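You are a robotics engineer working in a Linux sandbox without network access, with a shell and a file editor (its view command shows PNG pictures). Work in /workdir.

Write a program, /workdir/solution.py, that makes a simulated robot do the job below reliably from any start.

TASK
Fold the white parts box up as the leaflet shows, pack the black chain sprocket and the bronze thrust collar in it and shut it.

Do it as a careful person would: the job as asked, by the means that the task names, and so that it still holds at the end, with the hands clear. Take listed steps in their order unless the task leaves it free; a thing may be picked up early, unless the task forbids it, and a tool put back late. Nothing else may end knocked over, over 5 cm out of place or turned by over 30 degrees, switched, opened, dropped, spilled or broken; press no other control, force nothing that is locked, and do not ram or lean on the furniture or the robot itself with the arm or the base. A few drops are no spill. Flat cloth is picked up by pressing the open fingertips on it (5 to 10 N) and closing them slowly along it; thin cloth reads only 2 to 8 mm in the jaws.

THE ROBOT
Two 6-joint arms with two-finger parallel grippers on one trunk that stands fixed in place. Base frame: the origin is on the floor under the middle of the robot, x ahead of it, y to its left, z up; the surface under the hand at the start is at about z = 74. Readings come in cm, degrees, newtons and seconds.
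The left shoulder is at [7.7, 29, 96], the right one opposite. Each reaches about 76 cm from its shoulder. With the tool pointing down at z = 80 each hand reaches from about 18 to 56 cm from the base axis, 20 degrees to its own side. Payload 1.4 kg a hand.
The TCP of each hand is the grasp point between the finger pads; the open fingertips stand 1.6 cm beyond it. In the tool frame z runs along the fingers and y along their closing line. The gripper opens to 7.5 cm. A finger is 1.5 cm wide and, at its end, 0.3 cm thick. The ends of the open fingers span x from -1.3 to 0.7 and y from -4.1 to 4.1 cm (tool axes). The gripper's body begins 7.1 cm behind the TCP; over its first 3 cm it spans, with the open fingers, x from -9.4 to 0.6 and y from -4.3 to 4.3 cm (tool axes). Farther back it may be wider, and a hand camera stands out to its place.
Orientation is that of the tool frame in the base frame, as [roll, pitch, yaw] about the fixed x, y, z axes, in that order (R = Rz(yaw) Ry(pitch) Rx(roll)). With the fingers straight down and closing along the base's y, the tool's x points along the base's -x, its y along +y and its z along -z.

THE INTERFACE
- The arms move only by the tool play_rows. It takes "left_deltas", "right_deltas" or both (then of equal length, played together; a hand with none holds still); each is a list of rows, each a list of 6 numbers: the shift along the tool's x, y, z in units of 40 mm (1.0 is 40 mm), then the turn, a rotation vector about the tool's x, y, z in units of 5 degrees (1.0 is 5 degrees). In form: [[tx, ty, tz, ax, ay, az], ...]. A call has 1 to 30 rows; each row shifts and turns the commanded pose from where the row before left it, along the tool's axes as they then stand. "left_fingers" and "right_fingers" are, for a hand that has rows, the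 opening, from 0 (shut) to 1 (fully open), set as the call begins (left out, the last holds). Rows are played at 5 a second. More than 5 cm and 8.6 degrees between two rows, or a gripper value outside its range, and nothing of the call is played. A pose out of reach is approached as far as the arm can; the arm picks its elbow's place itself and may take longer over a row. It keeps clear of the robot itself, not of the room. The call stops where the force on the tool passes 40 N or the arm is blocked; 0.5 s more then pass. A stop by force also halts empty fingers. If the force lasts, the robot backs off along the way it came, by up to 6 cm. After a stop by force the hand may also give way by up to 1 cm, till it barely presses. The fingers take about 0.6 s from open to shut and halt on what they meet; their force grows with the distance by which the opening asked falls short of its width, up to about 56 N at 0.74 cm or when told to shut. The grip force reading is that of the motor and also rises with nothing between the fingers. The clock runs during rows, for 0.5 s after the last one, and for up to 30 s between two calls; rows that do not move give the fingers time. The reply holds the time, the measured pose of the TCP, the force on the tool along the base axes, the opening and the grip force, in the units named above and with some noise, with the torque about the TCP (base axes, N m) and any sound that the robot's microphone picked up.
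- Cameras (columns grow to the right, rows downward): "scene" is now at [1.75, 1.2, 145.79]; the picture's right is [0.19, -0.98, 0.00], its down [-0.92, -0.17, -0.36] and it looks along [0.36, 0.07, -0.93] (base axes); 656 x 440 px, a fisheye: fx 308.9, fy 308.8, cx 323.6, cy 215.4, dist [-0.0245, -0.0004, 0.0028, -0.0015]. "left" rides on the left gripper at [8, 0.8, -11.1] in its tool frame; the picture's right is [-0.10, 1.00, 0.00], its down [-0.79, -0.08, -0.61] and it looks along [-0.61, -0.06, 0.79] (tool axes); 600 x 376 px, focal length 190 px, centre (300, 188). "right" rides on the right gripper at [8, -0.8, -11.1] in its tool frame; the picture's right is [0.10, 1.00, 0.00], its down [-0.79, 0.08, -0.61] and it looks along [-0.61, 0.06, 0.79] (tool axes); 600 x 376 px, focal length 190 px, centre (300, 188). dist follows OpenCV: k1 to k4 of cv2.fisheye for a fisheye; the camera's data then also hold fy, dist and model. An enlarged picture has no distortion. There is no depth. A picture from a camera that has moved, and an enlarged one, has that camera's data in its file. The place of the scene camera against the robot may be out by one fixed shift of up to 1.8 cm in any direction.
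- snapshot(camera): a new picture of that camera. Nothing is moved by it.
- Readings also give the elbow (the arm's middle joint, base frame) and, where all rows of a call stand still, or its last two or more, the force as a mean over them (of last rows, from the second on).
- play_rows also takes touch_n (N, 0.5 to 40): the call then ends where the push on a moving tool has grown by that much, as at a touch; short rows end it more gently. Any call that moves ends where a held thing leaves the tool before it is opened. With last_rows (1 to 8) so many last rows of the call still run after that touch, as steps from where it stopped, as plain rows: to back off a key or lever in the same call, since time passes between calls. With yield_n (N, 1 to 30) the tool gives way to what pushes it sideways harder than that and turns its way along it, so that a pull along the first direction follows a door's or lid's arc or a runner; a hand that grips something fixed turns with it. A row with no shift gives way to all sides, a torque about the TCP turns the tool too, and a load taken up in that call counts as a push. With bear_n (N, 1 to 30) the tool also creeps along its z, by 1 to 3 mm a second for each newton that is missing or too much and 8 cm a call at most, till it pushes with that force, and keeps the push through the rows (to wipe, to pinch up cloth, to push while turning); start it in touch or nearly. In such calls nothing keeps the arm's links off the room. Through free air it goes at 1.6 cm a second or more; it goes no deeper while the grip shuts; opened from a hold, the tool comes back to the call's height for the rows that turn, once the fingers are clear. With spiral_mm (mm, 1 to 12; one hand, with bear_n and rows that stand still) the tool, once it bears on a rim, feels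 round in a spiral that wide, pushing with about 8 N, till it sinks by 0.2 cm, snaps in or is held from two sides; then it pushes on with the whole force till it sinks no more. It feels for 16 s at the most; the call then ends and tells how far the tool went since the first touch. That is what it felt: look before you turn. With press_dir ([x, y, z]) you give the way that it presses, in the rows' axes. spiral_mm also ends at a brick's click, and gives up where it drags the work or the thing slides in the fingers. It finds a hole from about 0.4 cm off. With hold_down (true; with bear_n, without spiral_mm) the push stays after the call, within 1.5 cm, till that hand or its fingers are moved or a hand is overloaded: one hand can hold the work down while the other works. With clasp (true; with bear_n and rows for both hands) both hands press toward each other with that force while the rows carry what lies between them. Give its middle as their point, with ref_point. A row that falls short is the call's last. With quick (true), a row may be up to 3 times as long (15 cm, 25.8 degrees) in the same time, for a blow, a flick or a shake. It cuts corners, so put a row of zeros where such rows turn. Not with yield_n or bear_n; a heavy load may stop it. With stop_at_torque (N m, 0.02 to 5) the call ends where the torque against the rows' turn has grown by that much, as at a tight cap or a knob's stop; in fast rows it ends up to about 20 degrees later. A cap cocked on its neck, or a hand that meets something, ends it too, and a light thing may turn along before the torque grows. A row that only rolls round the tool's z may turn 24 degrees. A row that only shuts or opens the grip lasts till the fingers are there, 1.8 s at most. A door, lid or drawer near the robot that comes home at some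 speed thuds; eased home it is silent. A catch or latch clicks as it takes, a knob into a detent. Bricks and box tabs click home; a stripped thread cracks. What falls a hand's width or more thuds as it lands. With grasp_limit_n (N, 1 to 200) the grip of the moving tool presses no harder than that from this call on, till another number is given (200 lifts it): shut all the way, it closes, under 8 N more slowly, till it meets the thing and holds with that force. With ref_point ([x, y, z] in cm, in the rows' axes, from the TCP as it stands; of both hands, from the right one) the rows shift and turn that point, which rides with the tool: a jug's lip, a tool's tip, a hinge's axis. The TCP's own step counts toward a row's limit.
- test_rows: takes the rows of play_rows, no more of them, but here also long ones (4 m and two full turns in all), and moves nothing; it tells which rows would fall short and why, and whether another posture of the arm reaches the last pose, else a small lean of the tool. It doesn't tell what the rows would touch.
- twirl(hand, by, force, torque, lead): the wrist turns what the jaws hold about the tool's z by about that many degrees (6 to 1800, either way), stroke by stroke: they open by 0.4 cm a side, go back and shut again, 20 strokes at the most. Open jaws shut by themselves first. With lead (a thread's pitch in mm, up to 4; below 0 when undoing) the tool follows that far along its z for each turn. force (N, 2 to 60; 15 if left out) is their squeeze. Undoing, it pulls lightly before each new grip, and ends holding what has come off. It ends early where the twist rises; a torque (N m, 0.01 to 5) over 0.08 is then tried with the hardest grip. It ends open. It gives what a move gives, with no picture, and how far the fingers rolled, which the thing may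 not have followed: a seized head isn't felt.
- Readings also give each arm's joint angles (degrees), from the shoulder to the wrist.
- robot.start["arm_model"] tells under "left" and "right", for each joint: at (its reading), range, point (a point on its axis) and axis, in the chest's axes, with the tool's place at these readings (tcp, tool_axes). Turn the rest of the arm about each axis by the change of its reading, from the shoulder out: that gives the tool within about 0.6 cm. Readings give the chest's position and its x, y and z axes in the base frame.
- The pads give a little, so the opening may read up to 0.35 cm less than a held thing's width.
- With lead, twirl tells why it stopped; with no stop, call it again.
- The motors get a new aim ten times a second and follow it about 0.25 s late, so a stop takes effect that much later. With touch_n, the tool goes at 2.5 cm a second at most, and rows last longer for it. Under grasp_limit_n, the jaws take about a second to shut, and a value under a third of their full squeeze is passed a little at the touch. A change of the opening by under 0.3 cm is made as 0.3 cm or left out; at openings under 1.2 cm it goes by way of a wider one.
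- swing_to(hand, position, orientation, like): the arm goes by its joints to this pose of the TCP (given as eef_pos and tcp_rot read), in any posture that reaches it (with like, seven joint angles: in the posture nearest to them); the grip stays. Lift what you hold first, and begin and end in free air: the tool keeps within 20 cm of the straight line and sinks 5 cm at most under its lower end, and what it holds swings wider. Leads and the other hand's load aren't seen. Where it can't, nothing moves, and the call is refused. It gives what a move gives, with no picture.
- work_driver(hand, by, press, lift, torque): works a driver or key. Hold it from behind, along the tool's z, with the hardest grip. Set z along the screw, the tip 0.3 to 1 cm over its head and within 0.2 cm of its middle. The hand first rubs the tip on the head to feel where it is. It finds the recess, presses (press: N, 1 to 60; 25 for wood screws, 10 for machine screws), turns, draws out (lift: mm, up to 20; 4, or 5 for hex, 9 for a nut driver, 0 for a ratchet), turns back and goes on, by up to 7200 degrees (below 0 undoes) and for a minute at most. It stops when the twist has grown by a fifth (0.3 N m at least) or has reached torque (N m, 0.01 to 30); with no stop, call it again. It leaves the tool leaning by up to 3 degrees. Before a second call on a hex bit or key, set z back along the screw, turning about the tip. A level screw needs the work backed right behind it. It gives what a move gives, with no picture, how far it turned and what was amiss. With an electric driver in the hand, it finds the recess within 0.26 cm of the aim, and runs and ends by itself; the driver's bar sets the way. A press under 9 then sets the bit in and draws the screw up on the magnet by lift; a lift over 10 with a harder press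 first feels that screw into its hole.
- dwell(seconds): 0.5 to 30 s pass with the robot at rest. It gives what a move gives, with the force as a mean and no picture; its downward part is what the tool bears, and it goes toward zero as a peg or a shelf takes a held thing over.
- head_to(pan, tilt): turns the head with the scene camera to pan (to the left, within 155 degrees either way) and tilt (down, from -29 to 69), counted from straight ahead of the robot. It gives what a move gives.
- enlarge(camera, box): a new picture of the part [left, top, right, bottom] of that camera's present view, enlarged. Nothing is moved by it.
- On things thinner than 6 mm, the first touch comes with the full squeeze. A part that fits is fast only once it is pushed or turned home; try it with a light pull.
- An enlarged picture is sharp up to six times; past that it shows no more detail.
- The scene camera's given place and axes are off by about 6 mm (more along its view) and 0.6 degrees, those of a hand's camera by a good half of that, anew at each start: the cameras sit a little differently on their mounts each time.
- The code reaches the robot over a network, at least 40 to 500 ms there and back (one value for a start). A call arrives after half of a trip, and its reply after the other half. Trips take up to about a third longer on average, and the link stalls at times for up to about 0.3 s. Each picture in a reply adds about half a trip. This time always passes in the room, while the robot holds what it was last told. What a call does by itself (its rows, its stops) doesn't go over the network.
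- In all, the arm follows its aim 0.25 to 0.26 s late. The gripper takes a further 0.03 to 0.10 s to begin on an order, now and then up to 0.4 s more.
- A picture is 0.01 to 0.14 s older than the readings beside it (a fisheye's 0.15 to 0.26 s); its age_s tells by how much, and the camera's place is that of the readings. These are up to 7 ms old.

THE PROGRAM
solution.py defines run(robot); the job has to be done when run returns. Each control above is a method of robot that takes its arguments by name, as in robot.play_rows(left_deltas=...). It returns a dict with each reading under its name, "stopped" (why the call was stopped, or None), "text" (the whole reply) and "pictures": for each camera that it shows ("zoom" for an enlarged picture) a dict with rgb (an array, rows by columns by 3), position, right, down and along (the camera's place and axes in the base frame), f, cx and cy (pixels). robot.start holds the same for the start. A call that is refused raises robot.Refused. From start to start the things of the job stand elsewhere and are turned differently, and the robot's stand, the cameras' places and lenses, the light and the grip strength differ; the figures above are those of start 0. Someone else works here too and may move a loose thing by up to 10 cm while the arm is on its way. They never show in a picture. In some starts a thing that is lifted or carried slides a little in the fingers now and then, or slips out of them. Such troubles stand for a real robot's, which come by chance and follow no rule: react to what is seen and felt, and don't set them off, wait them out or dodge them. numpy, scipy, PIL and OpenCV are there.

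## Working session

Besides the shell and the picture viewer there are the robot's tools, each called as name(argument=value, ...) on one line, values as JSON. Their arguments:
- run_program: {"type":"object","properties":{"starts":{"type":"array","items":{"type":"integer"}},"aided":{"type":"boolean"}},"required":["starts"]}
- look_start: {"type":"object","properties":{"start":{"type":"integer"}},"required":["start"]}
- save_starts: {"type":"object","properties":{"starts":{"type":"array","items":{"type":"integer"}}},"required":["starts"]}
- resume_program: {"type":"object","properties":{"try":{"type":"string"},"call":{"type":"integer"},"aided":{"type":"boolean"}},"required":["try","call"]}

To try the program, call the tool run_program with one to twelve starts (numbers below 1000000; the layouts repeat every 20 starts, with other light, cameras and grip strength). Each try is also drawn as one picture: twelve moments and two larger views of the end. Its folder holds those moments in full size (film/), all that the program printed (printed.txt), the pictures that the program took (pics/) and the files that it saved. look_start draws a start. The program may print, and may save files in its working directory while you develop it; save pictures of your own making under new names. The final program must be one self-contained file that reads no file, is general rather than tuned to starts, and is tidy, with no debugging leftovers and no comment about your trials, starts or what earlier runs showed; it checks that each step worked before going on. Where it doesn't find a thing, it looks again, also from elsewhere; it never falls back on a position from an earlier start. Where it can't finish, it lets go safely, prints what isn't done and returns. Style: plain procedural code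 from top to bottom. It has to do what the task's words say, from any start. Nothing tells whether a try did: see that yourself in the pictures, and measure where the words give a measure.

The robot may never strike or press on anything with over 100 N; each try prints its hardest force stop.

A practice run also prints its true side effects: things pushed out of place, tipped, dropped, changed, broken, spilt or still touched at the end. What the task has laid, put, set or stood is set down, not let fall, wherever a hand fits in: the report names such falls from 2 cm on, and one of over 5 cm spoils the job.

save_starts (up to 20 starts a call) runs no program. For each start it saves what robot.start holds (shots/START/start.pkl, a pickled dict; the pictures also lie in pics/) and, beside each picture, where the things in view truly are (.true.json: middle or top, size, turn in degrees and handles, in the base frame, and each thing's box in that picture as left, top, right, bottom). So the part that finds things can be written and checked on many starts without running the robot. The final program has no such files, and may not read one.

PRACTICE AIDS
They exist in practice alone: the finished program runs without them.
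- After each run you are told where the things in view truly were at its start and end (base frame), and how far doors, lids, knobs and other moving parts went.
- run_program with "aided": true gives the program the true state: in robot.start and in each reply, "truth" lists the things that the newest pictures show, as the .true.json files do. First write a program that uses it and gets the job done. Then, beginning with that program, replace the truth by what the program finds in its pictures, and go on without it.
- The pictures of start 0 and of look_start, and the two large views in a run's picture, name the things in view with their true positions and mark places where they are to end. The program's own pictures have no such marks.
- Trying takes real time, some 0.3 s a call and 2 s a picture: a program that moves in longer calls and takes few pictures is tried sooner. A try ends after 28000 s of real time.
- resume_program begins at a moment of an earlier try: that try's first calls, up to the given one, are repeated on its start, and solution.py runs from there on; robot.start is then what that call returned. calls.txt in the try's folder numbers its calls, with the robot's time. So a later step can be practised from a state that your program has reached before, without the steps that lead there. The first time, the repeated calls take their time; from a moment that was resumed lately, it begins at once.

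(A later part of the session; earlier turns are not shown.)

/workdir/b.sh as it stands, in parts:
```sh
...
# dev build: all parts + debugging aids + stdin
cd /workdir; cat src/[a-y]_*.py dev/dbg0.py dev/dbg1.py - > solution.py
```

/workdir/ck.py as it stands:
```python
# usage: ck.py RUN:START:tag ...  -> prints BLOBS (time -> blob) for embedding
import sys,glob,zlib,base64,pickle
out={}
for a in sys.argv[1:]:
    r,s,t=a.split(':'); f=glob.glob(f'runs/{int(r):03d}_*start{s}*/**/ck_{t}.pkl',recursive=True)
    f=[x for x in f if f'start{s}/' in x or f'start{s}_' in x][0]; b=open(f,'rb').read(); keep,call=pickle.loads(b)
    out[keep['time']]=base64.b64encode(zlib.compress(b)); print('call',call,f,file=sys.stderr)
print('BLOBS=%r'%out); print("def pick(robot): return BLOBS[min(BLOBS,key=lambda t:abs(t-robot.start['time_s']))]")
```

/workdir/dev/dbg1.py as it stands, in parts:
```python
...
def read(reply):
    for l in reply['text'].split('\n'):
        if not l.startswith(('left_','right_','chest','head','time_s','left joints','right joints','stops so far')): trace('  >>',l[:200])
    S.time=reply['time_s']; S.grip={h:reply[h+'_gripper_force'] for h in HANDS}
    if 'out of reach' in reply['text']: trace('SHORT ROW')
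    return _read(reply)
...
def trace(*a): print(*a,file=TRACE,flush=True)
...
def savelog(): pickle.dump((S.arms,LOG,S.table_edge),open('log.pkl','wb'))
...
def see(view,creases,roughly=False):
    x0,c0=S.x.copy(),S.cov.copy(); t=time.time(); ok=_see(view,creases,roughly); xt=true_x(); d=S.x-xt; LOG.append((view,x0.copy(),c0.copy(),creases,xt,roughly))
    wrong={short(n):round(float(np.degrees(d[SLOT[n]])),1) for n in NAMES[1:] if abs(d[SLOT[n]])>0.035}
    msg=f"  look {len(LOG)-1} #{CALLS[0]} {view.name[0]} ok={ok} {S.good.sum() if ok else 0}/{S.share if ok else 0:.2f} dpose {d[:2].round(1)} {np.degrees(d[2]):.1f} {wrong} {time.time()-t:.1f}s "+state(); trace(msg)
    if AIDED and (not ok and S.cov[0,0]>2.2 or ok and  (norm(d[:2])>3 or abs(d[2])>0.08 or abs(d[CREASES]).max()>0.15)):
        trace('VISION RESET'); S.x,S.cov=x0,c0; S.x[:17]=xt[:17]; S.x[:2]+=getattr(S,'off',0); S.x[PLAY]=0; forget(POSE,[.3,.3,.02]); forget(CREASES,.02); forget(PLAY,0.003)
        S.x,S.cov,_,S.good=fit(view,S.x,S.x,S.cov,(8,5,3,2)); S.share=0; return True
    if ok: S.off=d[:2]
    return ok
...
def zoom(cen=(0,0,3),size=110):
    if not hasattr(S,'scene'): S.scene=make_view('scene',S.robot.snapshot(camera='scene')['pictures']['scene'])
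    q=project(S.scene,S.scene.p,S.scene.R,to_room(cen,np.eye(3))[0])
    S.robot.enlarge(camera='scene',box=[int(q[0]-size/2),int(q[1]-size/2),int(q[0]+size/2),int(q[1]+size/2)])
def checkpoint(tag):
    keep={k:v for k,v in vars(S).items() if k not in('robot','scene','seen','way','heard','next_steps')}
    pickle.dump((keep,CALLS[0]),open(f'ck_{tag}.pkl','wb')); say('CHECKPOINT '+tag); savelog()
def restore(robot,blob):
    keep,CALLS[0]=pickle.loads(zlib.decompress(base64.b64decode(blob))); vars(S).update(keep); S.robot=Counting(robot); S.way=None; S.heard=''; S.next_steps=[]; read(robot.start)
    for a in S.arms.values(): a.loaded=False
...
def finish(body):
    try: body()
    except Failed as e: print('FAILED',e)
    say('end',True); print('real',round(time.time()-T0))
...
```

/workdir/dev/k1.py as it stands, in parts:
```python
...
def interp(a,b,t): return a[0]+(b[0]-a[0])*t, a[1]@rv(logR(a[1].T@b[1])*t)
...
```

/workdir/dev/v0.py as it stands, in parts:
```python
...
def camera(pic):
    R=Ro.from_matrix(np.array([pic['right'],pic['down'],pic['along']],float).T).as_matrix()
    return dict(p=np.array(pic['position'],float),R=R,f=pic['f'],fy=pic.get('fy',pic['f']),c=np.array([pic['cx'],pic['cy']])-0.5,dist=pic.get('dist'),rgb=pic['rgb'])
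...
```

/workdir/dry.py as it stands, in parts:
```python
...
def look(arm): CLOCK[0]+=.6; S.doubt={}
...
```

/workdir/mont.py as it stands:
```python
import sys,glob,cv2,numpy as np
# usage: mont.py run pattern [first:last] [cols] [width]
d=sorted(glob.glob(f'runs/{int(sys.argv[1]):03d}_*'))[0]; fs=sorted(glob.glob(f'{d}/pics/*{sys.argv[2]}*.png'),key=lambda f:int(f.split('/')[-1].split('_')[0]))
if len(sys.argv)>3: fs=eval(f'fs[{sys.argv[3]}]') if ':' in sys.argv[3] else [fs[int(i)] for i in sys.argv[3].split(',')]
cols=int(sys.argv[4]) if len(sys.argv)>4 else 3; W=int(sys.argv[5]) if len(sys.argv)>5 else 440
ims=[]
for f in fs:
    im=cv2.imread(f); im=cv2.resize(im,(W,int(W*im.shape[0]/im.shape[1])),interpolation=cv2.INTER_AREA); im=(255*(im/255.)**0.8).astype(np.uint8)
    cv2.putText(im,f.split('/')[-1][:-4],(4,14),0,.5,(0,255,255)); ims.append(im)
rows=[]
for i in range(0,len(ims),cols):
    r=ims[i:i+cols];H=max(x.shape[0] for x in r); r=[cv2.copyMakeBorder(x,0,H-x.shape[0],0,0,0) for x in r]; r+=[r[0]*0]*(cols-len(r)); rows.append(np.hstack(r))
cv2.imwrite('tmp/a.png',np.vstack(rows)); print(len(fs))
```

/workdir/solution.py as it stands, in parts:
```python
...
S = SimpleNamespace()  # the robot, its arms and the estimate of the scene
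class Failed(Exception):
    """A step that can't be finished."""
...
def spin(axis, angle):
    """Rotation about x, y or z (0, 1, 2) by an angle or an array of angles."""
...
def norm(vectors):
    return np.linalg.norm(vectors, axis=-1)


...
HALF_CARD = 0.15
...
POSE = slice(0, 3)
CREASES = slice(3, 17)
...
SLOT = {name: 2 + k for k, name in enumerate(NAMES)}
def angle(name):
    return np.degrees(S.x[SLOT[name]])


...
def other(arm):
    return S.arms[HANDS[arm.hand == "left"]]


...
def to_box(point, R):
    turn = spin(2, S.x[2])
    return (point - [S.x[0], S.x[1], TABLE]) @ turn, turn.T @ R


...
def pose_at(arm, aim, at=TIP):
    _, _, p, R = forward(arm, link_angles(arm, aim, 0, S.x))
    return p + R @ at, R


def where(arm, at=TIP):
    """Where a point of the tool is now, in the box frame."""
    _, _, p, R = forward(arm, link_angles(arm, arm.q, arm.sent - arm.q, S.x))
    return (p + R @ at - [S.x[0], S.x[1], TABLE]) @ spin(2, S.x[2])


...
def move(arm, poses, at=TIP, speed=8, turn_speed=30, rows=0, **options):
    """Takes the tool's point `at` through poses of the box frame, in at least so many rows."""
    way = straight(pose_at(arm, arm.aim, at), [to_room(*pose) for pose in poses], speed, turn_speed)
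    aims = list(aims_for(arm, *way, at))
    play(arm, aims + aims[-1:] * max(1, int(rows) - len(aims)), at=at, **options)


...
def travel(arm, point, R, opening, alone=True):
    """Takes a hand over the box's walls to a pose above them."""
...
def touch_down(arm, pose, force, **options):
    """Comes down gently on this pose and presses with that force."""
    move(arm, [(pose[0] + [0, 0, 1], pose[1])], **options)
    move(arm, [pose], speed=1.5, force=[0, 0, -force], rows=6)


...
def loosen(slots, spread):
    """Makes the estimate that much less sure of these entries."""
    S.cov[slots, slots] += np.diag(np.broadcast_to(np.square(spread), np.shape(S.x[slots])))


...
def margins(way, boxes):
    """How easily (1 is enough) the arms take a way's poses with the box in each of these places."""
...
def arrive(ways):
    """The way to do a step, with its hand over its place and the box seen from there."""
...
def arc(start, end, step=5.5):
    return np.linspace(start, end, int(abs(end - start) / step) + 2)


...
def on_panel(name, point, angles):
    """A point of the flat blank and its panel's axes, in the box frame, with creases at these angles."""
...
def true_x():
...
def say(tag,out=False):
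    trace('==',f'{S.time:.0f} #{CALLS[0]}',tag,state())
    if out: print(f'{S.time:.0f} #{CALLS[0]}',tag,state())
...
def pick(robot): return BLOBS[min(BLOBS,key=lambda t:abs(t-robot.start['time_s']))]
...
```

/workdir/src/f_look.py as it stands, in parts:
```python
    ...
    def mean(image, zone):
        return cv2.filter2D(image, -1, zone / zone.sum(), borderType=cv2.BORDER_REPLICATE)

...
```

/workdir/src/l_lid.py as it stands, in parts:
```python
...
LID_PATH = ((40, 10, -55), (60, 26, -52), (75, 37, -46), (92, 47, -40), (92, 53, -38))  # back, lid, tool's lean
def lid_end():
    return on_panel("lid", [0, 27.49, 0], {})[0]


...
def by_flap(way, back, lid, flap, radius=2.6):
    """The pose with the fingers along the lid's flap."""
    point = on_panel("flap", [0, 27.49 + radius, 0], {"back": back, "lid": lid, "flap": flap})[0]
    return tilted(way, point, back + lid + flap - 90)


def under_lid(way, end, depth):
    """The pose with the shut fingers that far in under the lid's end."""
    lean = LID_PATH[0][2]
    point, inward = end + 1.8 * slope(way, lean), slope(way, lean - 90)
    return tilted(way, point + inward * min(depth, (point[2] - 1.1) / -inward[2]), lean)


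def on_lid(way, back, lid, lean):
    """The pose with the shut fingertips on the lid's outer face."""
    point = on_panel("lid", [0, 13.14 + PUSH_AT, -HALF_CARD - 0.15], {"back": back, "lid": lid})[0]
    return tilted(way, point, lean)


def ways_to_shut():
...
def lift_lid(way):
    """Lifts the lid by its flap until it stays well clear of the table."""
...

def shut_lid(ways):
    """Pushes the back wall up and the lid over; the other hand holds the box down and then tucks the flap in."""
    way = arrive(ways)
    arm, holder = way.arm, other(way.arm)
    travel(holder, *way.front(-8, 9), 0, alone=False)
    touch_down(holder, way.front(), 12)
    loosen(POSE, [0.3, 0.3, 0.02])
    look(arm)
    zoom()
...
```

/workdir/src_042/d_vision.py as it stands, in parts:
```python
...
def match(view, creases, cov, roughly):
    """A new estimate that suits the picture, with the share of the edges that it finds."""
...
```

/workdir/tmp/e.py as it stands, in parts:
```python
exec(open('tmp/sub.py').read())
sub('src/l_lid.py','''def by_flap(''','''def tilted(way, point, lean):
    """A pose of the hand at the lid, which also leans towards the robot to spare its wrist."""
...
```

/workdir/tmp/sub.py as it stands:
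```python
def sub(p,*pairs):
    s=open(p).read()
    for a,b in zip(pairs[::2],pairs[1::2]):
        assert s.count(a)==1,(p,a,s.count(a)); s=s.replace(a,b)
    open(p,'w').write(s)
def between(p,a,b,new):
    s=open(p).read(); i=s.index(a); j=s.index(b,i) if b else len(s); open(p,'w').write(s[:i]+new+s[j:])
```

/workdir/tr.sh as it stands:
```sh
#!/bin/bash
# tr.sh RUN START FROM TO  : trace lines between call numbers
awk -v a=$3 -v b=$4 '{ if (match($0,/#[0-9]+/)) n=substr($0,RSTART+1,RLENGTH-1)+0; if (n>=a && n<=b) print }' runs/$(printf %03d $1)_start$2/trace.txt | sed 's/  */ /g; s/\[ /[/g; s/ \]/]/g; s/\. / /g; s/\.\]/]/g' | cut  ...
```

View /workdir/tmp/a.png

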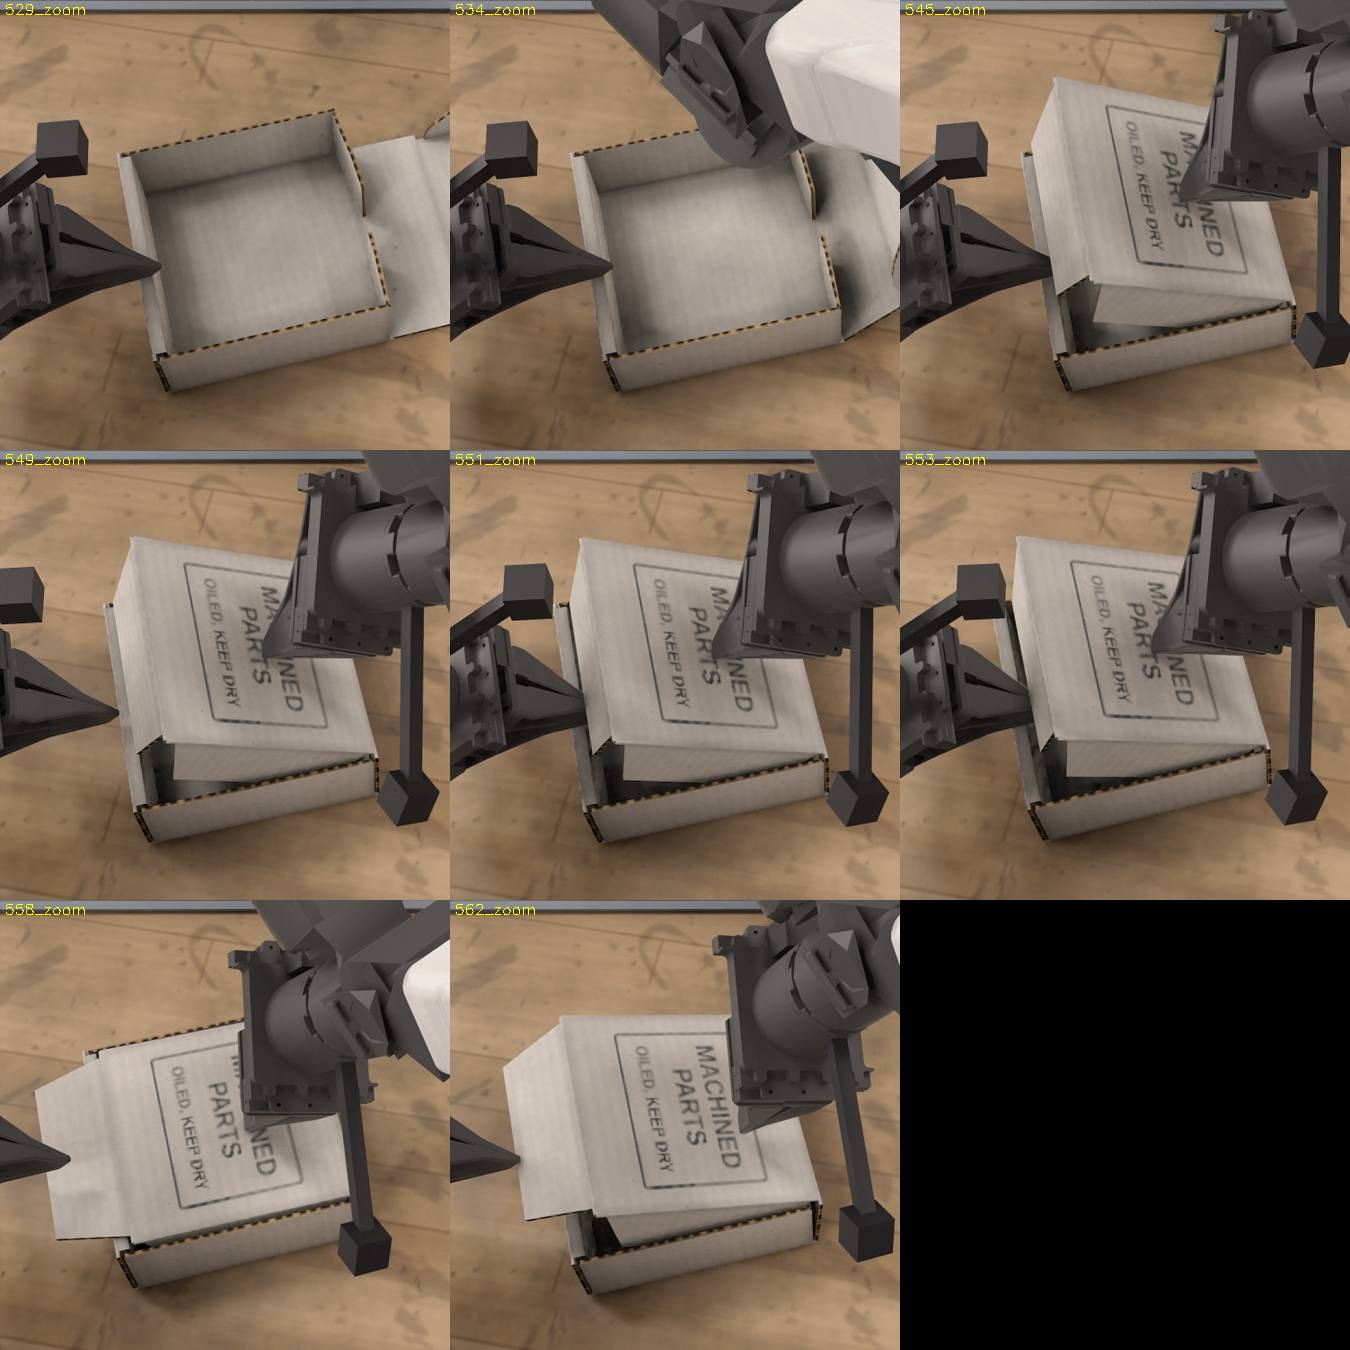

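```bash
cd /workdir; cat > tmp/e1.py <<'E'
exec(open('tmp/sub.py').read())
between('src/l_lid.py','def shut_lid(',None,'''def lower_lid(way, degrees, **options):
    """Turns the lid on to this angle by the spot that the fingertips are on."""
    hinge = on_panel("lid", [0, 13.14, 0], {})[0]
    spoke, (point, R) = where(way.arm) - hinge, to_box(*pose_at(way.arm, way.arm.aim))
    move(way.arm, [(point + spin(0, np.radians(degrees - angle("lid"))) @ spoke - spoke, R)], speed=2, **options)
    S.x[SLOT["lid"]] = np.radians(degrees)


def watch_lid(way):
    """Looks at the lid with the other hand's camera. Gives its angle."""
    S.doubt = {"lid": (angle("lid") - 18, min(angle("lid") + 12, 93))}
    loosen(POSE, [0.6, 0.6, 0.02])
    look(other(way.arm))
    return angle("lid")


def at_flap(way, degrees):
    """The pose with the other hand's fingertips on the outer face of the flap at this angle."""
    point = on_panel("flap", [0, 27.49 + 3.4, -HALF_CARD], {"flap": degrees})[0]
    return way.front(point[1] - 0.5, max(point[2] - 0.4, 6.7))


def swing_lid(way):
    """Pushes the back wall up and the lid over, until its flap hangs over the front wall."""
    arm, holder = way.arm, other(way.arm)
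    point, R = under_lid(way, lid_end(), -2)
    move(arm, [(np.r_[point[:2], 16], R), (point, R), under_lid(way, lid_end(), 6)], opening=0)
    for state in LID_PATH:
        move(arm, [on_lid(way, *state)], speed=6)
    S.x[[SLOT["back"], SLOT["lid"], SLOT["ear", -1, 1], SLOT["ear", 1, 1]]] = np.radians([90, state[1], 90, 90])
    watch_lid(way)
    move(holder, [way.front(-7.1, 6.9)], force=[0, 0, 0], rows=2)
    move(holder, [way.front(-10, 8)])
    for _ in range(4):
        if watch_lid(way) > 66:
            return
        lower_lid(way, 69, rows=4)
    raise Failed("the lid doesn't come down")


def tuck_flap(way):
    """Pushes the flap in past the front wall and presses the lid home."""
    arm, holder = way.arm, other(way.arm)
    zoom()
    move(holder, [at_flap(way, x) for x in arc(angle("flap") - 20, 106, 10)], speed=2, rows=5)
    S.x[SLOT["flap"]] = np.radians(105)
    watch_lid(way)
    zoom()
    for _ in range(3):
        lower_lid(way, 76, force=[0, 0, -3], rows=4)
        if watch_lid(way) > 73:
            break
    zoom()
    move(holder, [way.front(-10, 8)], speed=4)
    S.x[SLOT["flap"]] = np.radians(97)
    watch_lid(way)
    zoom()
    S.heard = ""
    lower_lid(way, 90, rows=4)
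    watch_lid(way)
    lower_lid(way, 92, force=[0, 0, -10], rows=8)
    watch_lid(way)
    zoom()
    checkpoint('pressed')
    lower_lid(way, 85, force=[0, 0, 0], rows=4)
    lower_lid(way, 70, rows=4)
    lower_lid(way, 45, rows=10)
    S.x[SLOT["lid"]] = np.radians(85)
    zoom()
    watch_lid(way)


def shut_lid(ways):
    """Shuts the box; the other hand holds it down at first and then tucks the flap in."""
    way = arrive(ways)
    holder = other(way.arm)
    travel(holder, *way.front(-8, 9), 0, alone=False)
    touch_down(holder, way.front(), 12)
    loosen(POSE, [0.3, 0.3, 0.02])
    look(way.arm)
    lift_lid(way)
    checkpoint('lifted')
    swing_lid(way)
    tuck_flap(way)
''')
sub('dev/dbg1.py',"abs(d[CREASES]).max()>0.15","abs(np.delete(d,[SLOT['top'],SLOT['inner']])[3:15]).max()>0.15")
E
python3 tmp/e1.py; cat > tmp/run_lid2.py <<'E'
def run(robot):
    def body():
        restore(robot,pick(robot)); S.doubt={}; ways=ways_to_shut(); way=max(ways,key=lambda w:margins(w,S.x[None,POSE])[0]-norm(w.front()[1]-to_box(*pose_at(other(w.arm),other(w.arm).aim))[1]).sum()*5)
        try: swing_lid(way); tuck_flap(way)
        finally: savelog()
    finish(body)
E
(python3 ck.py 44:18:lifted; cat tmp/run_lid2.py) | ./b.sh; python3 -c "import ast;ast.parse(open('solution.py').read())"; python3 dry.py 18 | tail -12
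```

```text
  TIGHT roll_front 39 r arms/room/joint/table [ 6.2  4.5 51.6  5. ] {('side', 1): -0.3}
  TIGHT roll_front 40 r arms/room/joint/table [ 6.3  4.7 51.2  6.4] {('side', 1): -0.3}
465s 191 roll_front inner l cpu 2.2
536s 220 fold_flap ('wing', -1) r cpu 0.2
  carry l to [41.  9.] -192.0
624s 255 fold_flap ('wing', 1) r cpu 0.9
692s 282 fold_flap flap r cpu 0.2
  carry l to [33.5  6. ] -176.0
771s 322 pack  r cpu 0.9
  carry l to [35.  6.] -176.0
  TIGHT tuck_flap 4 l arms/room/joint/table [ 6.5 10.3 15.5  6.9] {'flap': -0.2}
871s 359 shut_lid lid r cpu 2.7
call 480 runs/044_start18/ck_lifted.pkl
```

resume_program(try="044_start18", call=480, aided=true)

```text
start 18: the program ran to its end; ended at 1095 s after 35 calls; force stops 0; side effects: none; picture: runs/045_start18/film.png
truly, at the start (base frame, cm): white parts box middle [28.8, 29.9, 74.1], turned -160.0 degrees; black chain sprocket middle [38.2, -8.7, 74.8], turned 78.0 degrees; white parts box inside top [28.9, 29.7, 74.3], turned -160.0 degrees; bronze thrust collar middle [50.9, -7.2, 74.8], turned -3.0 degrees; white parts box back wall middle [32.3, 20.1, 74.1], turned to -0.0 degrees (shut 90.0, open 0.0); white parts box right side middle [19.0, 26.4, 74.1], turned to -0.0 degrees (shut 90.0, open 0.0); white parts box left side middle [38.7, 33.4, 74.1], turned to -0.0 degrees (shut 90.0, open 0.0); white parts box right back ear middle [22.5, 16.7, 74.1], turned to 0.0 degrees (shut 90.0, open 0.0); white parts box left back ear middle [42.1, 23.7, 74.1], turned to 0.0 degrees (shut 90.0, open 0.0); white parts box front wall middle [25.3, 39.7, 74.1], turned to -0.0 degrees (shut 90.0, open 0.0); white parts box wall top middle [24.3, 42.6, 74.1], turned to -0.0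 degrees (shut 90.0, open 0.0); white parts box left front ear middle [35.2, 43.0, 74.1], turned to -0.0 degrees (shut 90.0, open 0.0); white parts box lid middle [35.7, 10.7, 74.1], turned to 0.0 degrees (shut 90.0, open 0.0); white parts box inner wall middle [23.3, 45.5, 74.1], turned to -0.0 degrees (shut 90.0, open 0.0); white parts box right lid wing middle [27.0, 7.3, 74.1], turned to 0.0 degrees (shut 90.0, open 0.0); white parts box left lid wing middle [44.5, 13.6, 74.1], turned to 0.0 degrees (shut 90.0, open 0.0)
truly, at the end (base frame, cm): white parts box middle [37.3, 18.2, 74.2], turned -158.0 degrees; white parts box inside top [37.3, 18.0, 74.3], turned -158.0 degrees; white parts box lid middle [38.4, 15.4, 84.2], turned to 57.7 degrees (shut 90.0, open 0.0); white parts box wall top middle [34.5, 25.0, 79.7], turned to 89.6 degrees (shut 90.0, open 0.0); white parts box front wall middle [34.3, 25.3, 76.9], turned to 89.5 degrees (shut 90.0, open 0.0); white parts box inner wall middle [34.6, 24.6, 76.9], turned to 89.7 degrees (shut 90.0, open 0.0); white parts box right lid wing middle [31.2, 14.2, 82.9], turned to 92.1 degrees (shut 90.0, open 0.0); white parts box right front ear middle [30.1, 23.1, 76.9], turned to 89.6 degrees (shut 90.0, open 0.0); white parts box lid flap middle [35.8, 21.6, 87.0], turned to 94.8 degrees (shut 90.0, open 0.0); white parts box left lid wing middle [44.5, 19.6, 82.9], turned to 90.0 degrees (shut 90.0, open 0.0); white parts box back wall middle [40.4, 10.7, 76.9], turned to 81.8 degrees (shut 90.0, open 0.0); white parts box right back ear middle [35.7, 9.5, 76.9], turned to 89.1 degrees (shut 90.0, open 0.0); white parts box right side middle [30.2, 15.2, 76.9], turned to 89.7 degrees (shut 90.0, open 0.0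); white parts box left side middle [44.4, 21.1, 76.9], turned to 89.7 degrees (shut 90.0, open 0.0); box leaflet middle [69.1, 24.6, 87.3], turned -79.0 degrees
truly, parts that move: white parts box back wall turns from 90 (shut) to 0 (open) degrees: -0 at the start, -1 to 90.5 on the way, 81.8 at the end; white parts box right side turns from 90 (shut) to 0 (open) degrees: -0 at the start, -0 to 90.5 on the way, 89.7 at the end; white parts box left side turns from 90 (shut) to 0 (open) degrees: -0 at the start, -0 to 89.7 on the way, 89.7 at the end; white parts box right back ear turns from 90 (shut) to 0 (open) degrees: 0 at the start, 0 to 147.3 on the way, 89.1 at the end; white parts box left back ear turns from 90 (shut) to 0 (open) degrees: 0 at the start, 0 to 90 on the way, 89.1 at the end; white parts box front wall turns from 90 (shut) to 0 (open) degrees: -0 at the start, -0 to 90.5 on the way, 89.5 at the end; white parts box wall top turns from 90 (shut) to 0 (open) degrees: -0 at the start, -0 to 89.6 on the way, 89.6 at the end; white parts box left front ear turns from 90 (shut) to 0 (open) degrees: -0 at the start, -0 to 90.9 on the way, 90.4 at the end
1094 #515 end front=90 top=90 inner=90 back=82 lid=58 flap=95 s-=90 w-=90 e-+=89 s+=90 w+=92 e+-=90 e++=89 B[37.3, 18.2, 74.2],-158,0
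real 683
```

```bash
cd /workdir; cat > tmp/g.sh <<'E'
#!/bin/bash
./tr.sh $1 $2 $3 $4 330 | sed 's/front=[0-9]* //; s/ s[-+]=[0-9]*//g; s/ e[-+][-+]=[0-9]*//g; s/ w[-+]=[0-9]*//g; s/top=[0-9]* inner=[0-9]* //' | cut -c1-${5:-190}
E
chmod +x tmp/g.sh; tmp/g.sh 45 18 480 520; python3 mont.py 45 zoom "-6:" 3 420 | tail -1
```

```text
#481 swing_lid:4 r [1.2 24.2 1.1] d [-0 0.1 0.2] F [-1 2 3] op 0.00 g 39 back=16 flap=95 B[38.0, 17.1, 74.1],-156,0
#482 swing_lid:6 r [1.2 17 9.3] d [-0.1 0.3 0] F [-4 3 -2] op 0.00 g 38 back=42 lid=10 flap=96 B[38.0, 17.1, 74.1],-156,0
#483 swing_lid:6 r [1.2 11.2 12.5] d [-0.1 0.6 -1] F [1 1 -3] op 0.00 g 39 back=68 lid=9 flap=96 B[38.0, 17.1, 74.1],-156,0
#484 swing_lid:6 r [1.2 6.5 12.6] d [-0.4 0.5 -0.1] F [6 3 -1] op 0.00 g 39 back=90 lid=10 flap=96 B[38.0, 17.1, 74.1],-156,0
#485 swing_lid:6 r [1.2 1.9 10.8] d [-0.8 1 0.2] F [5 4 0] op 0.00 g 39 back=90 lid=48 flap=95 B[38.0, 17.1, 74.1],-156,0
#486 swing_lid:6 r [1.2 1.4 10.2] d [-0.8 0.8 0.2] F [6 4 1] op 0.00 g 39 back=90 lid=54 flap=95 B[38.0, 17.1, 74.1],-156,0
 look 0 #487 l ok=False 0/0.00 dpose [-0 0.3] -0.1 {} 0.7s back=90 lid=54 flap=95 B[38.0, 17.1, 74.1],-156,0
VISION RESET
#488 swing_lid:9 l [1.2 -7.1 6.9] d [-0.1 0.5 -0.2] F [1 2 -2] op 0.00 g 42 back=90 lid=54 flap=95 B[37.9, 17.3, 74.1],-157,0
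#489 swing_lid:10 l [1.2 -10 8] d [-0.2 0.6 -0.1] F [-0 1 -3] op 0.00 g 42 back=90 lid=53 flap=95 B[37.8, 17.5, 74.2],-157,0
 look 1 #490 l ok=True 39/0.71 dpose [0.1 0.3] -0.7 {} 0.8s back=90 lid=53 flap=95 B[37.8, 17.5, 74.2],-157,0
#491 lower_lid:4 r [1.2 0.6 8.5] d [-0.7 0.1 0.8] F [6 3 1] op 0.00 g 39 back=90 lid=65 flap=95 B[37.5, 18.4, 74.2],-157,0
 look 2 #492 l ok=True 65/0.71 dpose [0.3 -0.2] -0.7 {} 1.2s back=90 lid=65 flap=95 B[37.5, 18.4, 74.2],-157,0
#493 lower_lid:4 r [1.3 0.8 8.1] d [-0.8 0.1 0.9] F [5 4 3] op 0.00 g 39 back=90 lid=67 flap=95 B[37.5, 18.5, 74.2],-157,0
 look 3 #494 l ok=True 90/0.92 dpose [-0 0.3] -0.8 {} 0.6s back=90 lid=67 flap=95 B[37.5, 18.5, 74.2],-157,0
#497 tuck_flap:4 l [1.2 -6.5 7.5] d [-0.1 0.5 -0.5] F [-1 -2 2] op 0.00 g 42 back=90 lid=67 flap=116 B[37.5, 18.6, 74.1],-157,0
 look 4 #498 l ok=True 98/0.88 dpose [0.1 0.4] -0.7 {'back': -2.6, 'lid': 2.2, 'flap': -11.0} 0.8s back=90 lid=67 flap=116 B[37.5, 18.6, 74.1],-157,0
VISION RESET
#500 lower_lid:4 r [1.3 1.2 7.2] d [-0.8 0.4 0.5] F [4 4 5] op 0.00 g 39 back=87 lid=83 flap=125 B[37.5, 18.6, 74.1],-157,0
 look 5 #501 l ok=True 76/0.78 dpose [0.1 0.3] -0.6 {'back': 2.6, 'lid': -3.5, 'flap': -8.7} 1.2s back=87 lid=83 flap=125 B[37.5, 18.6, 74.1],-157,0
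VISION RESET
#503 tuck_flap:13 l [1.2 -10 8] d [0.2 0.6 -0.5] F [3 2 0] op 0.00 g 42 back=88 lid=88 flap=95 B[37.5, 18.5, 74.1],-157,0
 look 6 #504 l ok=True 65/0.86 dpose [-0 0.4] -0.7 {'flap': 2.1} 0.5s back=88 lid=88 flap=95 B[37.5, 18.5, 74.1],-157,0
#506 lower_lid:4 r [1.3 1.2 7] d [-0.5 0.2 -0] F [1 1 3] op 0.00 g 39 back=88 lid=89 flap=95 B[37.5, 18.5, 74.1],-157,0
 look 7 #507 l ok=True 51/0.65 dpose [0.1 0.4] -0.7 {'lid': 4.3, 'flap': 2.1} 1.4s back=88 lid=89 flap=95 B[37.5, 18.5, 74.1],-157,0
#508 lower_lid:4 r [1.4 1.2 7.1] d [0.2 0.7 -0.9] F [-2 -1 5] op 0.00 g 38 back=88 lid=94 flap=95 B[37.3, 18.1, 74.1],-157,0
 look 8 #509 l ok=True 55/0.60 dpose [0 0.2] 0.0 {'lid': -2.1, 'flap': 2.2} 0.9s back=88 lid=95 flap=95 B[37.3, 18.1, 74.1],-157,0
== 1087 #510 CHECKPOINT pressed back=88 lid=95 flap=95 B[37.3, 18.0, 74.1],-157,0
#511 lower_lid:4 r [0.9 0.9 8] d [-0 0.5 -0.9] F [0 -1 -2] op 0.00 g 39 back=88 lid=87 flap=95 B[37.3, 18.1, 74.1],-157,0
#512 lower_lid:4 r [0.9 1.5 9.6] d [-0.1 -0 -0.6] F [-0 -1 -3] op 0.00 g 39 back=86 lid=73 flap=95 B[37.3, 18.1, 74.2],-157,0
#513 lower_lid:4 r [0.9 3.5 12] d [0.1 -0.2 -0.8] F [-5 -2 -1] op 0.00 g 39 back=82 lid=58 flap=95 B[37.3, 18.2, 74.2],-158,0
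 look 9 #515 l ok=True 46/0.55 dpose [0.1 0.3] -0.0 {'back': 5.2, 'lid': 35.3, 'flap': 2.2} 1.2s back=82 lid=58 flap=95 B[37.3, 18.2, 74.2],-158,0
VISION RESET
== 1094 #515 end back=82 lid=58 flap=95 B[37.3, 18.2, 74.2],-158,0
6
```

View /workdir/tmp/a.png

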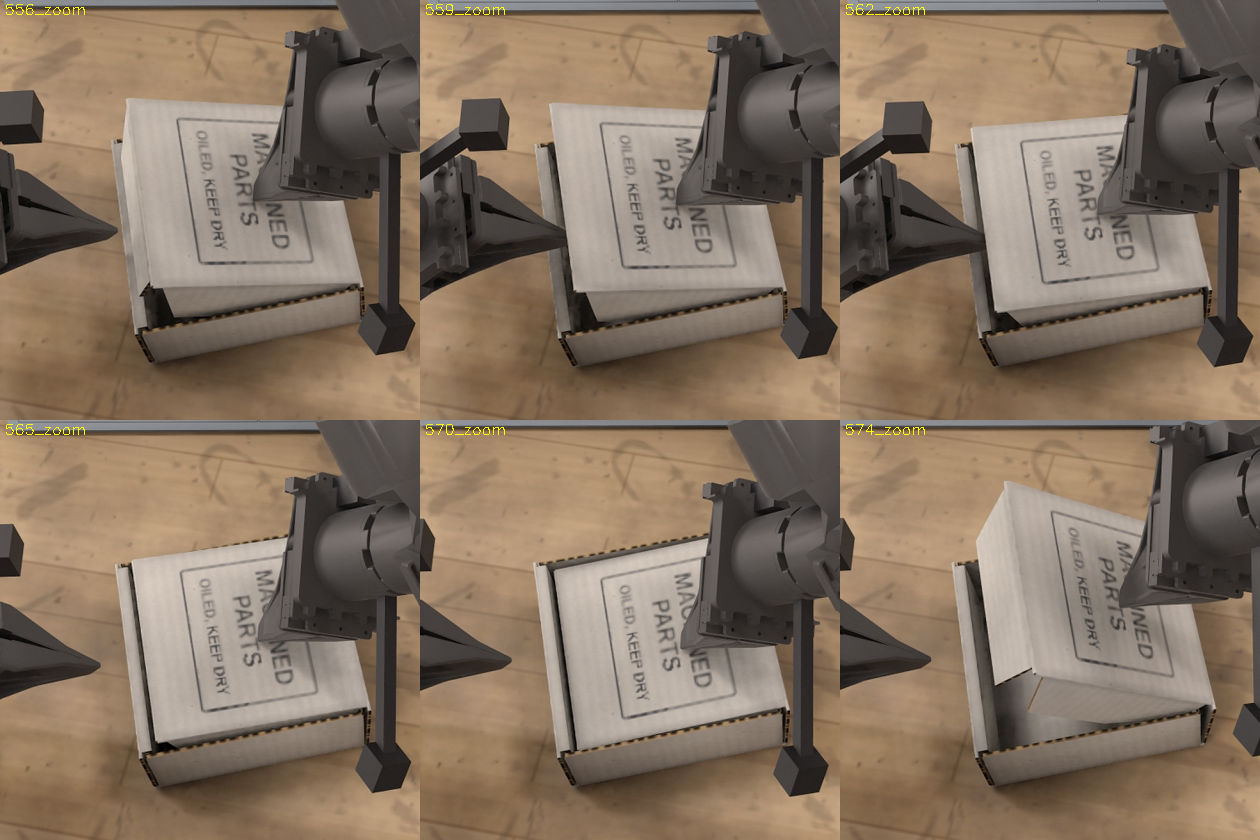

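```bash
cd /workdir; cat > tmp/ac.py <<'E'
import re,glob,numpy as np
free=('travel:9','carry:2','station:23','station:22','fold_ear:12','fold_ear:13','fold_ear:17','fold_ear:18','pin:2','bend:4','touch_down:2','take:9','release_blank:2','lift_lid:9','lift_lid:16','swing_lid:10','prise:14','press_over:11')
P={}
for f in glob.glob('runs/03[7-9]_*/trace.txt')+glob.glob('runs/04*/trace.txt'):
    last={}
    for l in open(f):
        m=re.match(r'#(\d+) (\S+) ([lr]) \[(.*?)\] d \[(.*?)\]',l)
        if not m: continue
        d=np.array(m[5].split(),float)
        if m[2].startswith('travel:9'): last[m[3]]=(d,int(m[1])); continue
        if m[2].startswith('park'): last.pop(m[3],None)
        if m[3] in last and m[2] in free and int(m[1])-last[m[3]][1]<14: P.setdefault(m[2],[]).append((last[m[3]][0],d))
for k,v in P.items():
    a,b=np.array(v).transpose(1,0,2)
    print(k,len(a),'rms',np.sqrt((b**2).mean(0)).round(2),'slope',((a*b).sum(0)/(a*a).sum(0)).round(2),'after .6',np.sqrt(((b-.6*a)**2).mean(0)).round(2))
E
python3 tmp/ac.py
```

```text
pin:2 124 rms [0.19 0.21 0.2 ] slope [0.38 0.5  0.31] after .6 [0.18 0.18 0.2 ]
touch_down:2 51 rms [0.37 0.3  0.71] slope [ 0.4  -0.06  0.02] after .6 [0.36 0.41 0.74]
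station:23 48 rms [0.25 0.31 0.4 ] slope [0.46 0.39 0.65] after .6 [0.21 0.28 0.32]
prise:14 61 rms [0.27 0.23 0.33] slope [0.52 0.42 0.66] after .6 [0.25 0.2  0.28]
bend:4 27 rms [0.26 0.22 0.23] slope [0.03 0.07 0.07] after .6 [0.3  0.25 0.3 ]
carry:2 43 rms [0.45 0.4  0.57] slope [0.66 0.91 0.4 ] after .6 [0.41 0.2  0.55]
fold_ear:12 27 rms [0.25 0.24 0.32] slope [0.41 0.41 0.84] after .6 [0.24 0.21 0.25]
fold_ear:13 23 rms [0.32 0.36 0.37] slope [-0.44 -0.08  0.77] after .6 [0.39 0.43 0.32]
fold_ear:17 21 rms [0.16 0.24 0.36] slope [ 0.32  0.38 -0.13] after .6 [0.15 0.22 0.4 ]
release_blank:2 22 rms [0.16 0.28 0.36] slope [0.36 0.5  0.32] after .6 [0.15 0.24 0.36]
press_over:11 34 rms [0.27 0.34 0.46] slope [0.52 0.59 0.22] after .6 [0.27 0.31 0.46]
lift_lid:16 42 rms [0.09 0.11 0.16] slope [0.23 0.08 0.72] after .6 [0.09 0.17 0.12]
lift_lid:9 2 rms [0.   0.16 0.22] slope [ 0.    0.4  -0.75] after .6 [0.04 0.11 0.39]
```

```bash
cd /workdir; cat > tmp/e1.py <<'E'
exec(open('tmp/sub.py').read())
between('src/l_lid.py','def at_flap(','def shut_lid(','''def at_flap(way, degrees):
    """The pose with the other hand's fingertips on the outer face of the flap at this angle."""
    point = on_panel("flap", [0, 27.49 + 3.5, -HALF_CARD], {"flap": degrees})[0]
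    return way.front(point[1] - 0.6, point[2] + np.interp(degrees, [60, 100], [0.5, -0.3]))


def swing_lid(way):
    """Pushes the back wall up and the lid over, until its flap hangs over the front wall."""
    arm, holder = way.arm, other(way.arm)
    point, R = under_lid(way, lid_end(), -2)
    move(arm, [(np.r_[point[:2], 16], R), (point, R), under_lid(way, lid_end(), 6)], opening=0)
    for state in LID_PATH:
        move(arm, [on_lid(way, *state)], speed=6)
    S.x[[SLOT["back"], SLOT["lid"], SLOT["ear", -1, 1], SLOT["ear", 1, 1]]] = np.radians([90, state[1], 90, 90])
    move(holder, [way.front(-7.1, 6.9)], force=[0, 0, 0], rows=2)
    move(holder, [way.front(-12, 8), way.front(-12.5, 10.5)])
    for _ in range(4):
        if watch_lid(way) > 64:
            return
        lower_lid(way, 68, rows=4)
    raise Failed("the lid doesn't come down")


def tuck_flap(way):
    """Pushes the flap in past the front wall and presses the lid home."""
    arm, holder = way.arm, other(way.arm)
    zoom()
    move(holder, [at_flap(way, x) for x in arc(angle("flap") - 25, 88, 10)], speed=3)
    point, R = at_flap(way, 107)
    move(holder, [(point + at_flap(way, 88)[0] - where(holder), R)], speed=2)
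    zoom()
    lower_lid(way, 76, force=[0, 0, -2])
    move(holder, [way.front(-10, 8)], speed=6)
    S.x[SLOT["flap"]] = np.radians(97)
    watch_lid(way)
    zoom()
    S.heard = ""
    lower_lid(way, 90, rows=4)
    lower_lid(way, 92, force=[0, 0, -10], rows=28)
    watch_lid(way)
    zoom()
    checkpoint('pressed')
    lower_lid(way, 85, force=[0, 0, 0], rows=4)
    lower_lid(way, 70, rows=4)
    lower_lid(way, 45, rows=10)
    S.x[SLOT["lid"]] = np.radians(85)
    zoom()
    watch_lid(way)
    read(S.robot.dwell(seconds=10)); say('rest')


''')
E
python3 tmp/e1.py; cat > tmp/run_lid2.py <<'E'
def unbend(way):
    arm=way.arm; b=angle('back')
    move(arm,[by_flap(way,b,0,95,r) for r in (7,2.6)],opening=4); move(arm,[by_flap(way,b,0,95)],opening=0,rows=4,grasp_limit_n=30)
    move(arm,[by_flap(way,b+3,0,x) for x in (80,60,38)],turn_speed=40); move(arm,[by_flap(way,b+3,0,38)],rows=15)
    move(arm,[by_flap(way,b,0,56)]); move(arm,[by_flap(way,b,0,56)],opening=4,rows=2); move(arm,[by_flap(way,b,0,56,7),way.ready])
    S.x[3:17]=true_x()[3:17]
def run(robot):
    def body():
        restore(robot,pick(robot)); S.doubt={}; ways=ways_to_shut(); way=max(ways,key=lambda w:margins(w,S.x[None,POSE])[0]-norm(w.front()[1]-to_box(*pose_at(other(w.arm),other(w.arm).aim))[1]).sum()*5)
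        try: unbend(way); swing_lid(way); tuck_flap(way)
        finally: savelog()
    finish(body)
E
(python3 ck.py 44:18:lifted; cat tmp/run_lid2.py) | ./b.sh; python3 -c "import ast;ast.parse(open('solution.py').read())"
```

```text
call 480 runs/044_start18/ck_lifted.pkl
```

resume_program(try="044_start18", call=480, aided=true)

```text
start 18: the program ran to its end; ended at 1121 s after 37 calls; force stops 0; side effects: order box lid is still touched; picture: runs/046_start18/film.png
truly, at the start (base frame, cm): white parts box middle [28.8, 29.9, 74.1], turned -160.0 degrees; black chain sprocket middle [38.2, -8.7, 74.8], turned 78.0 degrees; white parts box inside top [28.9, 29.7, 74.3], turned -160.0 degrees; bronze thrust collar middle [50.9, -7.2, 74.8], turned -3.0 degrees; white parts box back wall middle [32.3, 20.1, 74.1], turned to -0.0 degrees (shut 90.0, open 0.0); white parts box right side middle [19.0, 26.4, 74.1], turned to -0.0 degrees (shut 90.0, open 0.0); white parts box left side middle [38.7, 33.4, 74.1], turned to -0.0 degrees (shut 90.0, open 0.0); white parts box right back ear middle [22.5, 16.7, 74.1], turned to 0.0 degrees (shut 90.0, open 0.0); white parts box left back ear middle [42.1, 23.7, 74.1], turned to 0.0 degrees (shut 90.0, open 0.0); white parts box front wall middle [25.3, 39.7, 74.1], turned to -0.0 degrees (shut 90.0, open 0.0); white parts box wall top middle [24.3, 42.6, 74.1], turned to -0.0 degrees (shut 90.0, open 0.0); white parts box left front ear middle [35.2, 43.0, 74.1], turned to -0.0 degrees (shut 90.0, open 0.0); white parts box lid middle [35.7, 10.7, 74.1], turned to 0.0 degrees (shut 90.0, open 0.0); white parts box inner wall middle [23.3, 45.5, 74.1], turned to -0.0 degrees (shut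 90.0, open 0.0); white parts box right lid wing middle [27.0, 7.3, 74.1], turned to 0.0 degrees (shut 90.0, open 0.0); white parts box left lid wing middle [44.5, 13.6, 74.1], turned to 0.0 degrees (shut 90.0, open 0.0)
truly, at the end (base frame, cm): white parts box middle [37.8, 18.2, 74.2], turned -156.0 degrees; white parts box lid middle [38.8, 16.0, 83.7], turned to 61.9 degrees (shut 90.0, open 0.0); white parts box wall top middle [34.8, 24.9, 79.7], turned to 89.8 degrees (shut 90.0, open 0.0); white parts box right lid wing middle [31.7, 14.4, 82.2], turned to 92.3 degrees (shut 90.0, open 0.0); white parts box front wall middle [34.7, 25.2, 76.9], turned to 89.5 degrees (shut 90.0, open 0.0); white parts box lid flap middle [35.9, 22.5, 85.9], turned to 89.9 degrees (shut 90.0, open 0.0); white parts box inner wall middle [35.0, 24.5, 76.9], turned to 89.5 degrees (shut 90.0, open 0.0); white parts box right front ear middle [30.5, 23.0, 76.9], turned to 89.6 degrees (shut 90.0, open 0.0); white parts box right back ear middle [36.5, 9.5, 76.9], turned to 89.2 degrees (shut 90.0, open 0.0); white parts box back wall middle [41.1, 10.9, 76.9], turned to 83.3 degrees (shut 90.0, open 0.0); white parts box left lid wing middle [44.8, 20.3, 82.2], turned to 90.0 degrees (shut 90.0, open 0.0); white parts box right side middle [30.8, 15.1, 76.9], turned to 89.6 degrees (shut 90.0, open 0.0); white parts box left side middle [44.8, 21.3, 76.9], turned to 89.6 degrees (shut 90.0, open 0.0); box leaflet middle [69.1, 24.6, 87.3], turned -79.0 degrees
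truly, parts that move: white parts box back wall turns from 90 (shut) to 0 (open) degrees: -0 at the start, -0 to 90.5 on the way, 83.3 at the end; white parts box right side turns from 90 (shut) to 0 (open) degrees: -0 at the start, -0 to 89.6 on the way, 89.6 at the end; white parts box left side turns from 90 (shut) to 0 (open) degrees: -0 at the start, -0 to 89.6 on the way, 89.6 at the end; white parts box right back ear turns from 90 (shut) to 0 (open) degrees: 0 at the start, 0 to 91.1 on the way, 89.2 at the end; white parts box left back ear turns from 90 (shut) to 0 (open) degrees: 0 at the start, 0 to 91.1 on the way, 89.2 at the end; white parts box front wall turns from 90 (shut) to 0 (open) degrees: -0 at the start, -0 to 90.5 on the way, 89.5 at the end; white parts box wall top turns from 90 (shut) to 0 (open) degrees: -0 at the start, -0 to 89.8 on the way, 89.8 at the end; white parts box left front ear turns from 90 (shut) to 0 (open) degrees: -0 at the start, -0 to -0 on the way, -0 at the end
1121 #517 end front=90 top=90 inner=90 back=83 lid=62 flap=90 s-=90 w-=90 e-+=89 s+=90 w+=92 e+-=90 e++=89 B[37.8, 18.2, 74.2],-156,0
real 306
```

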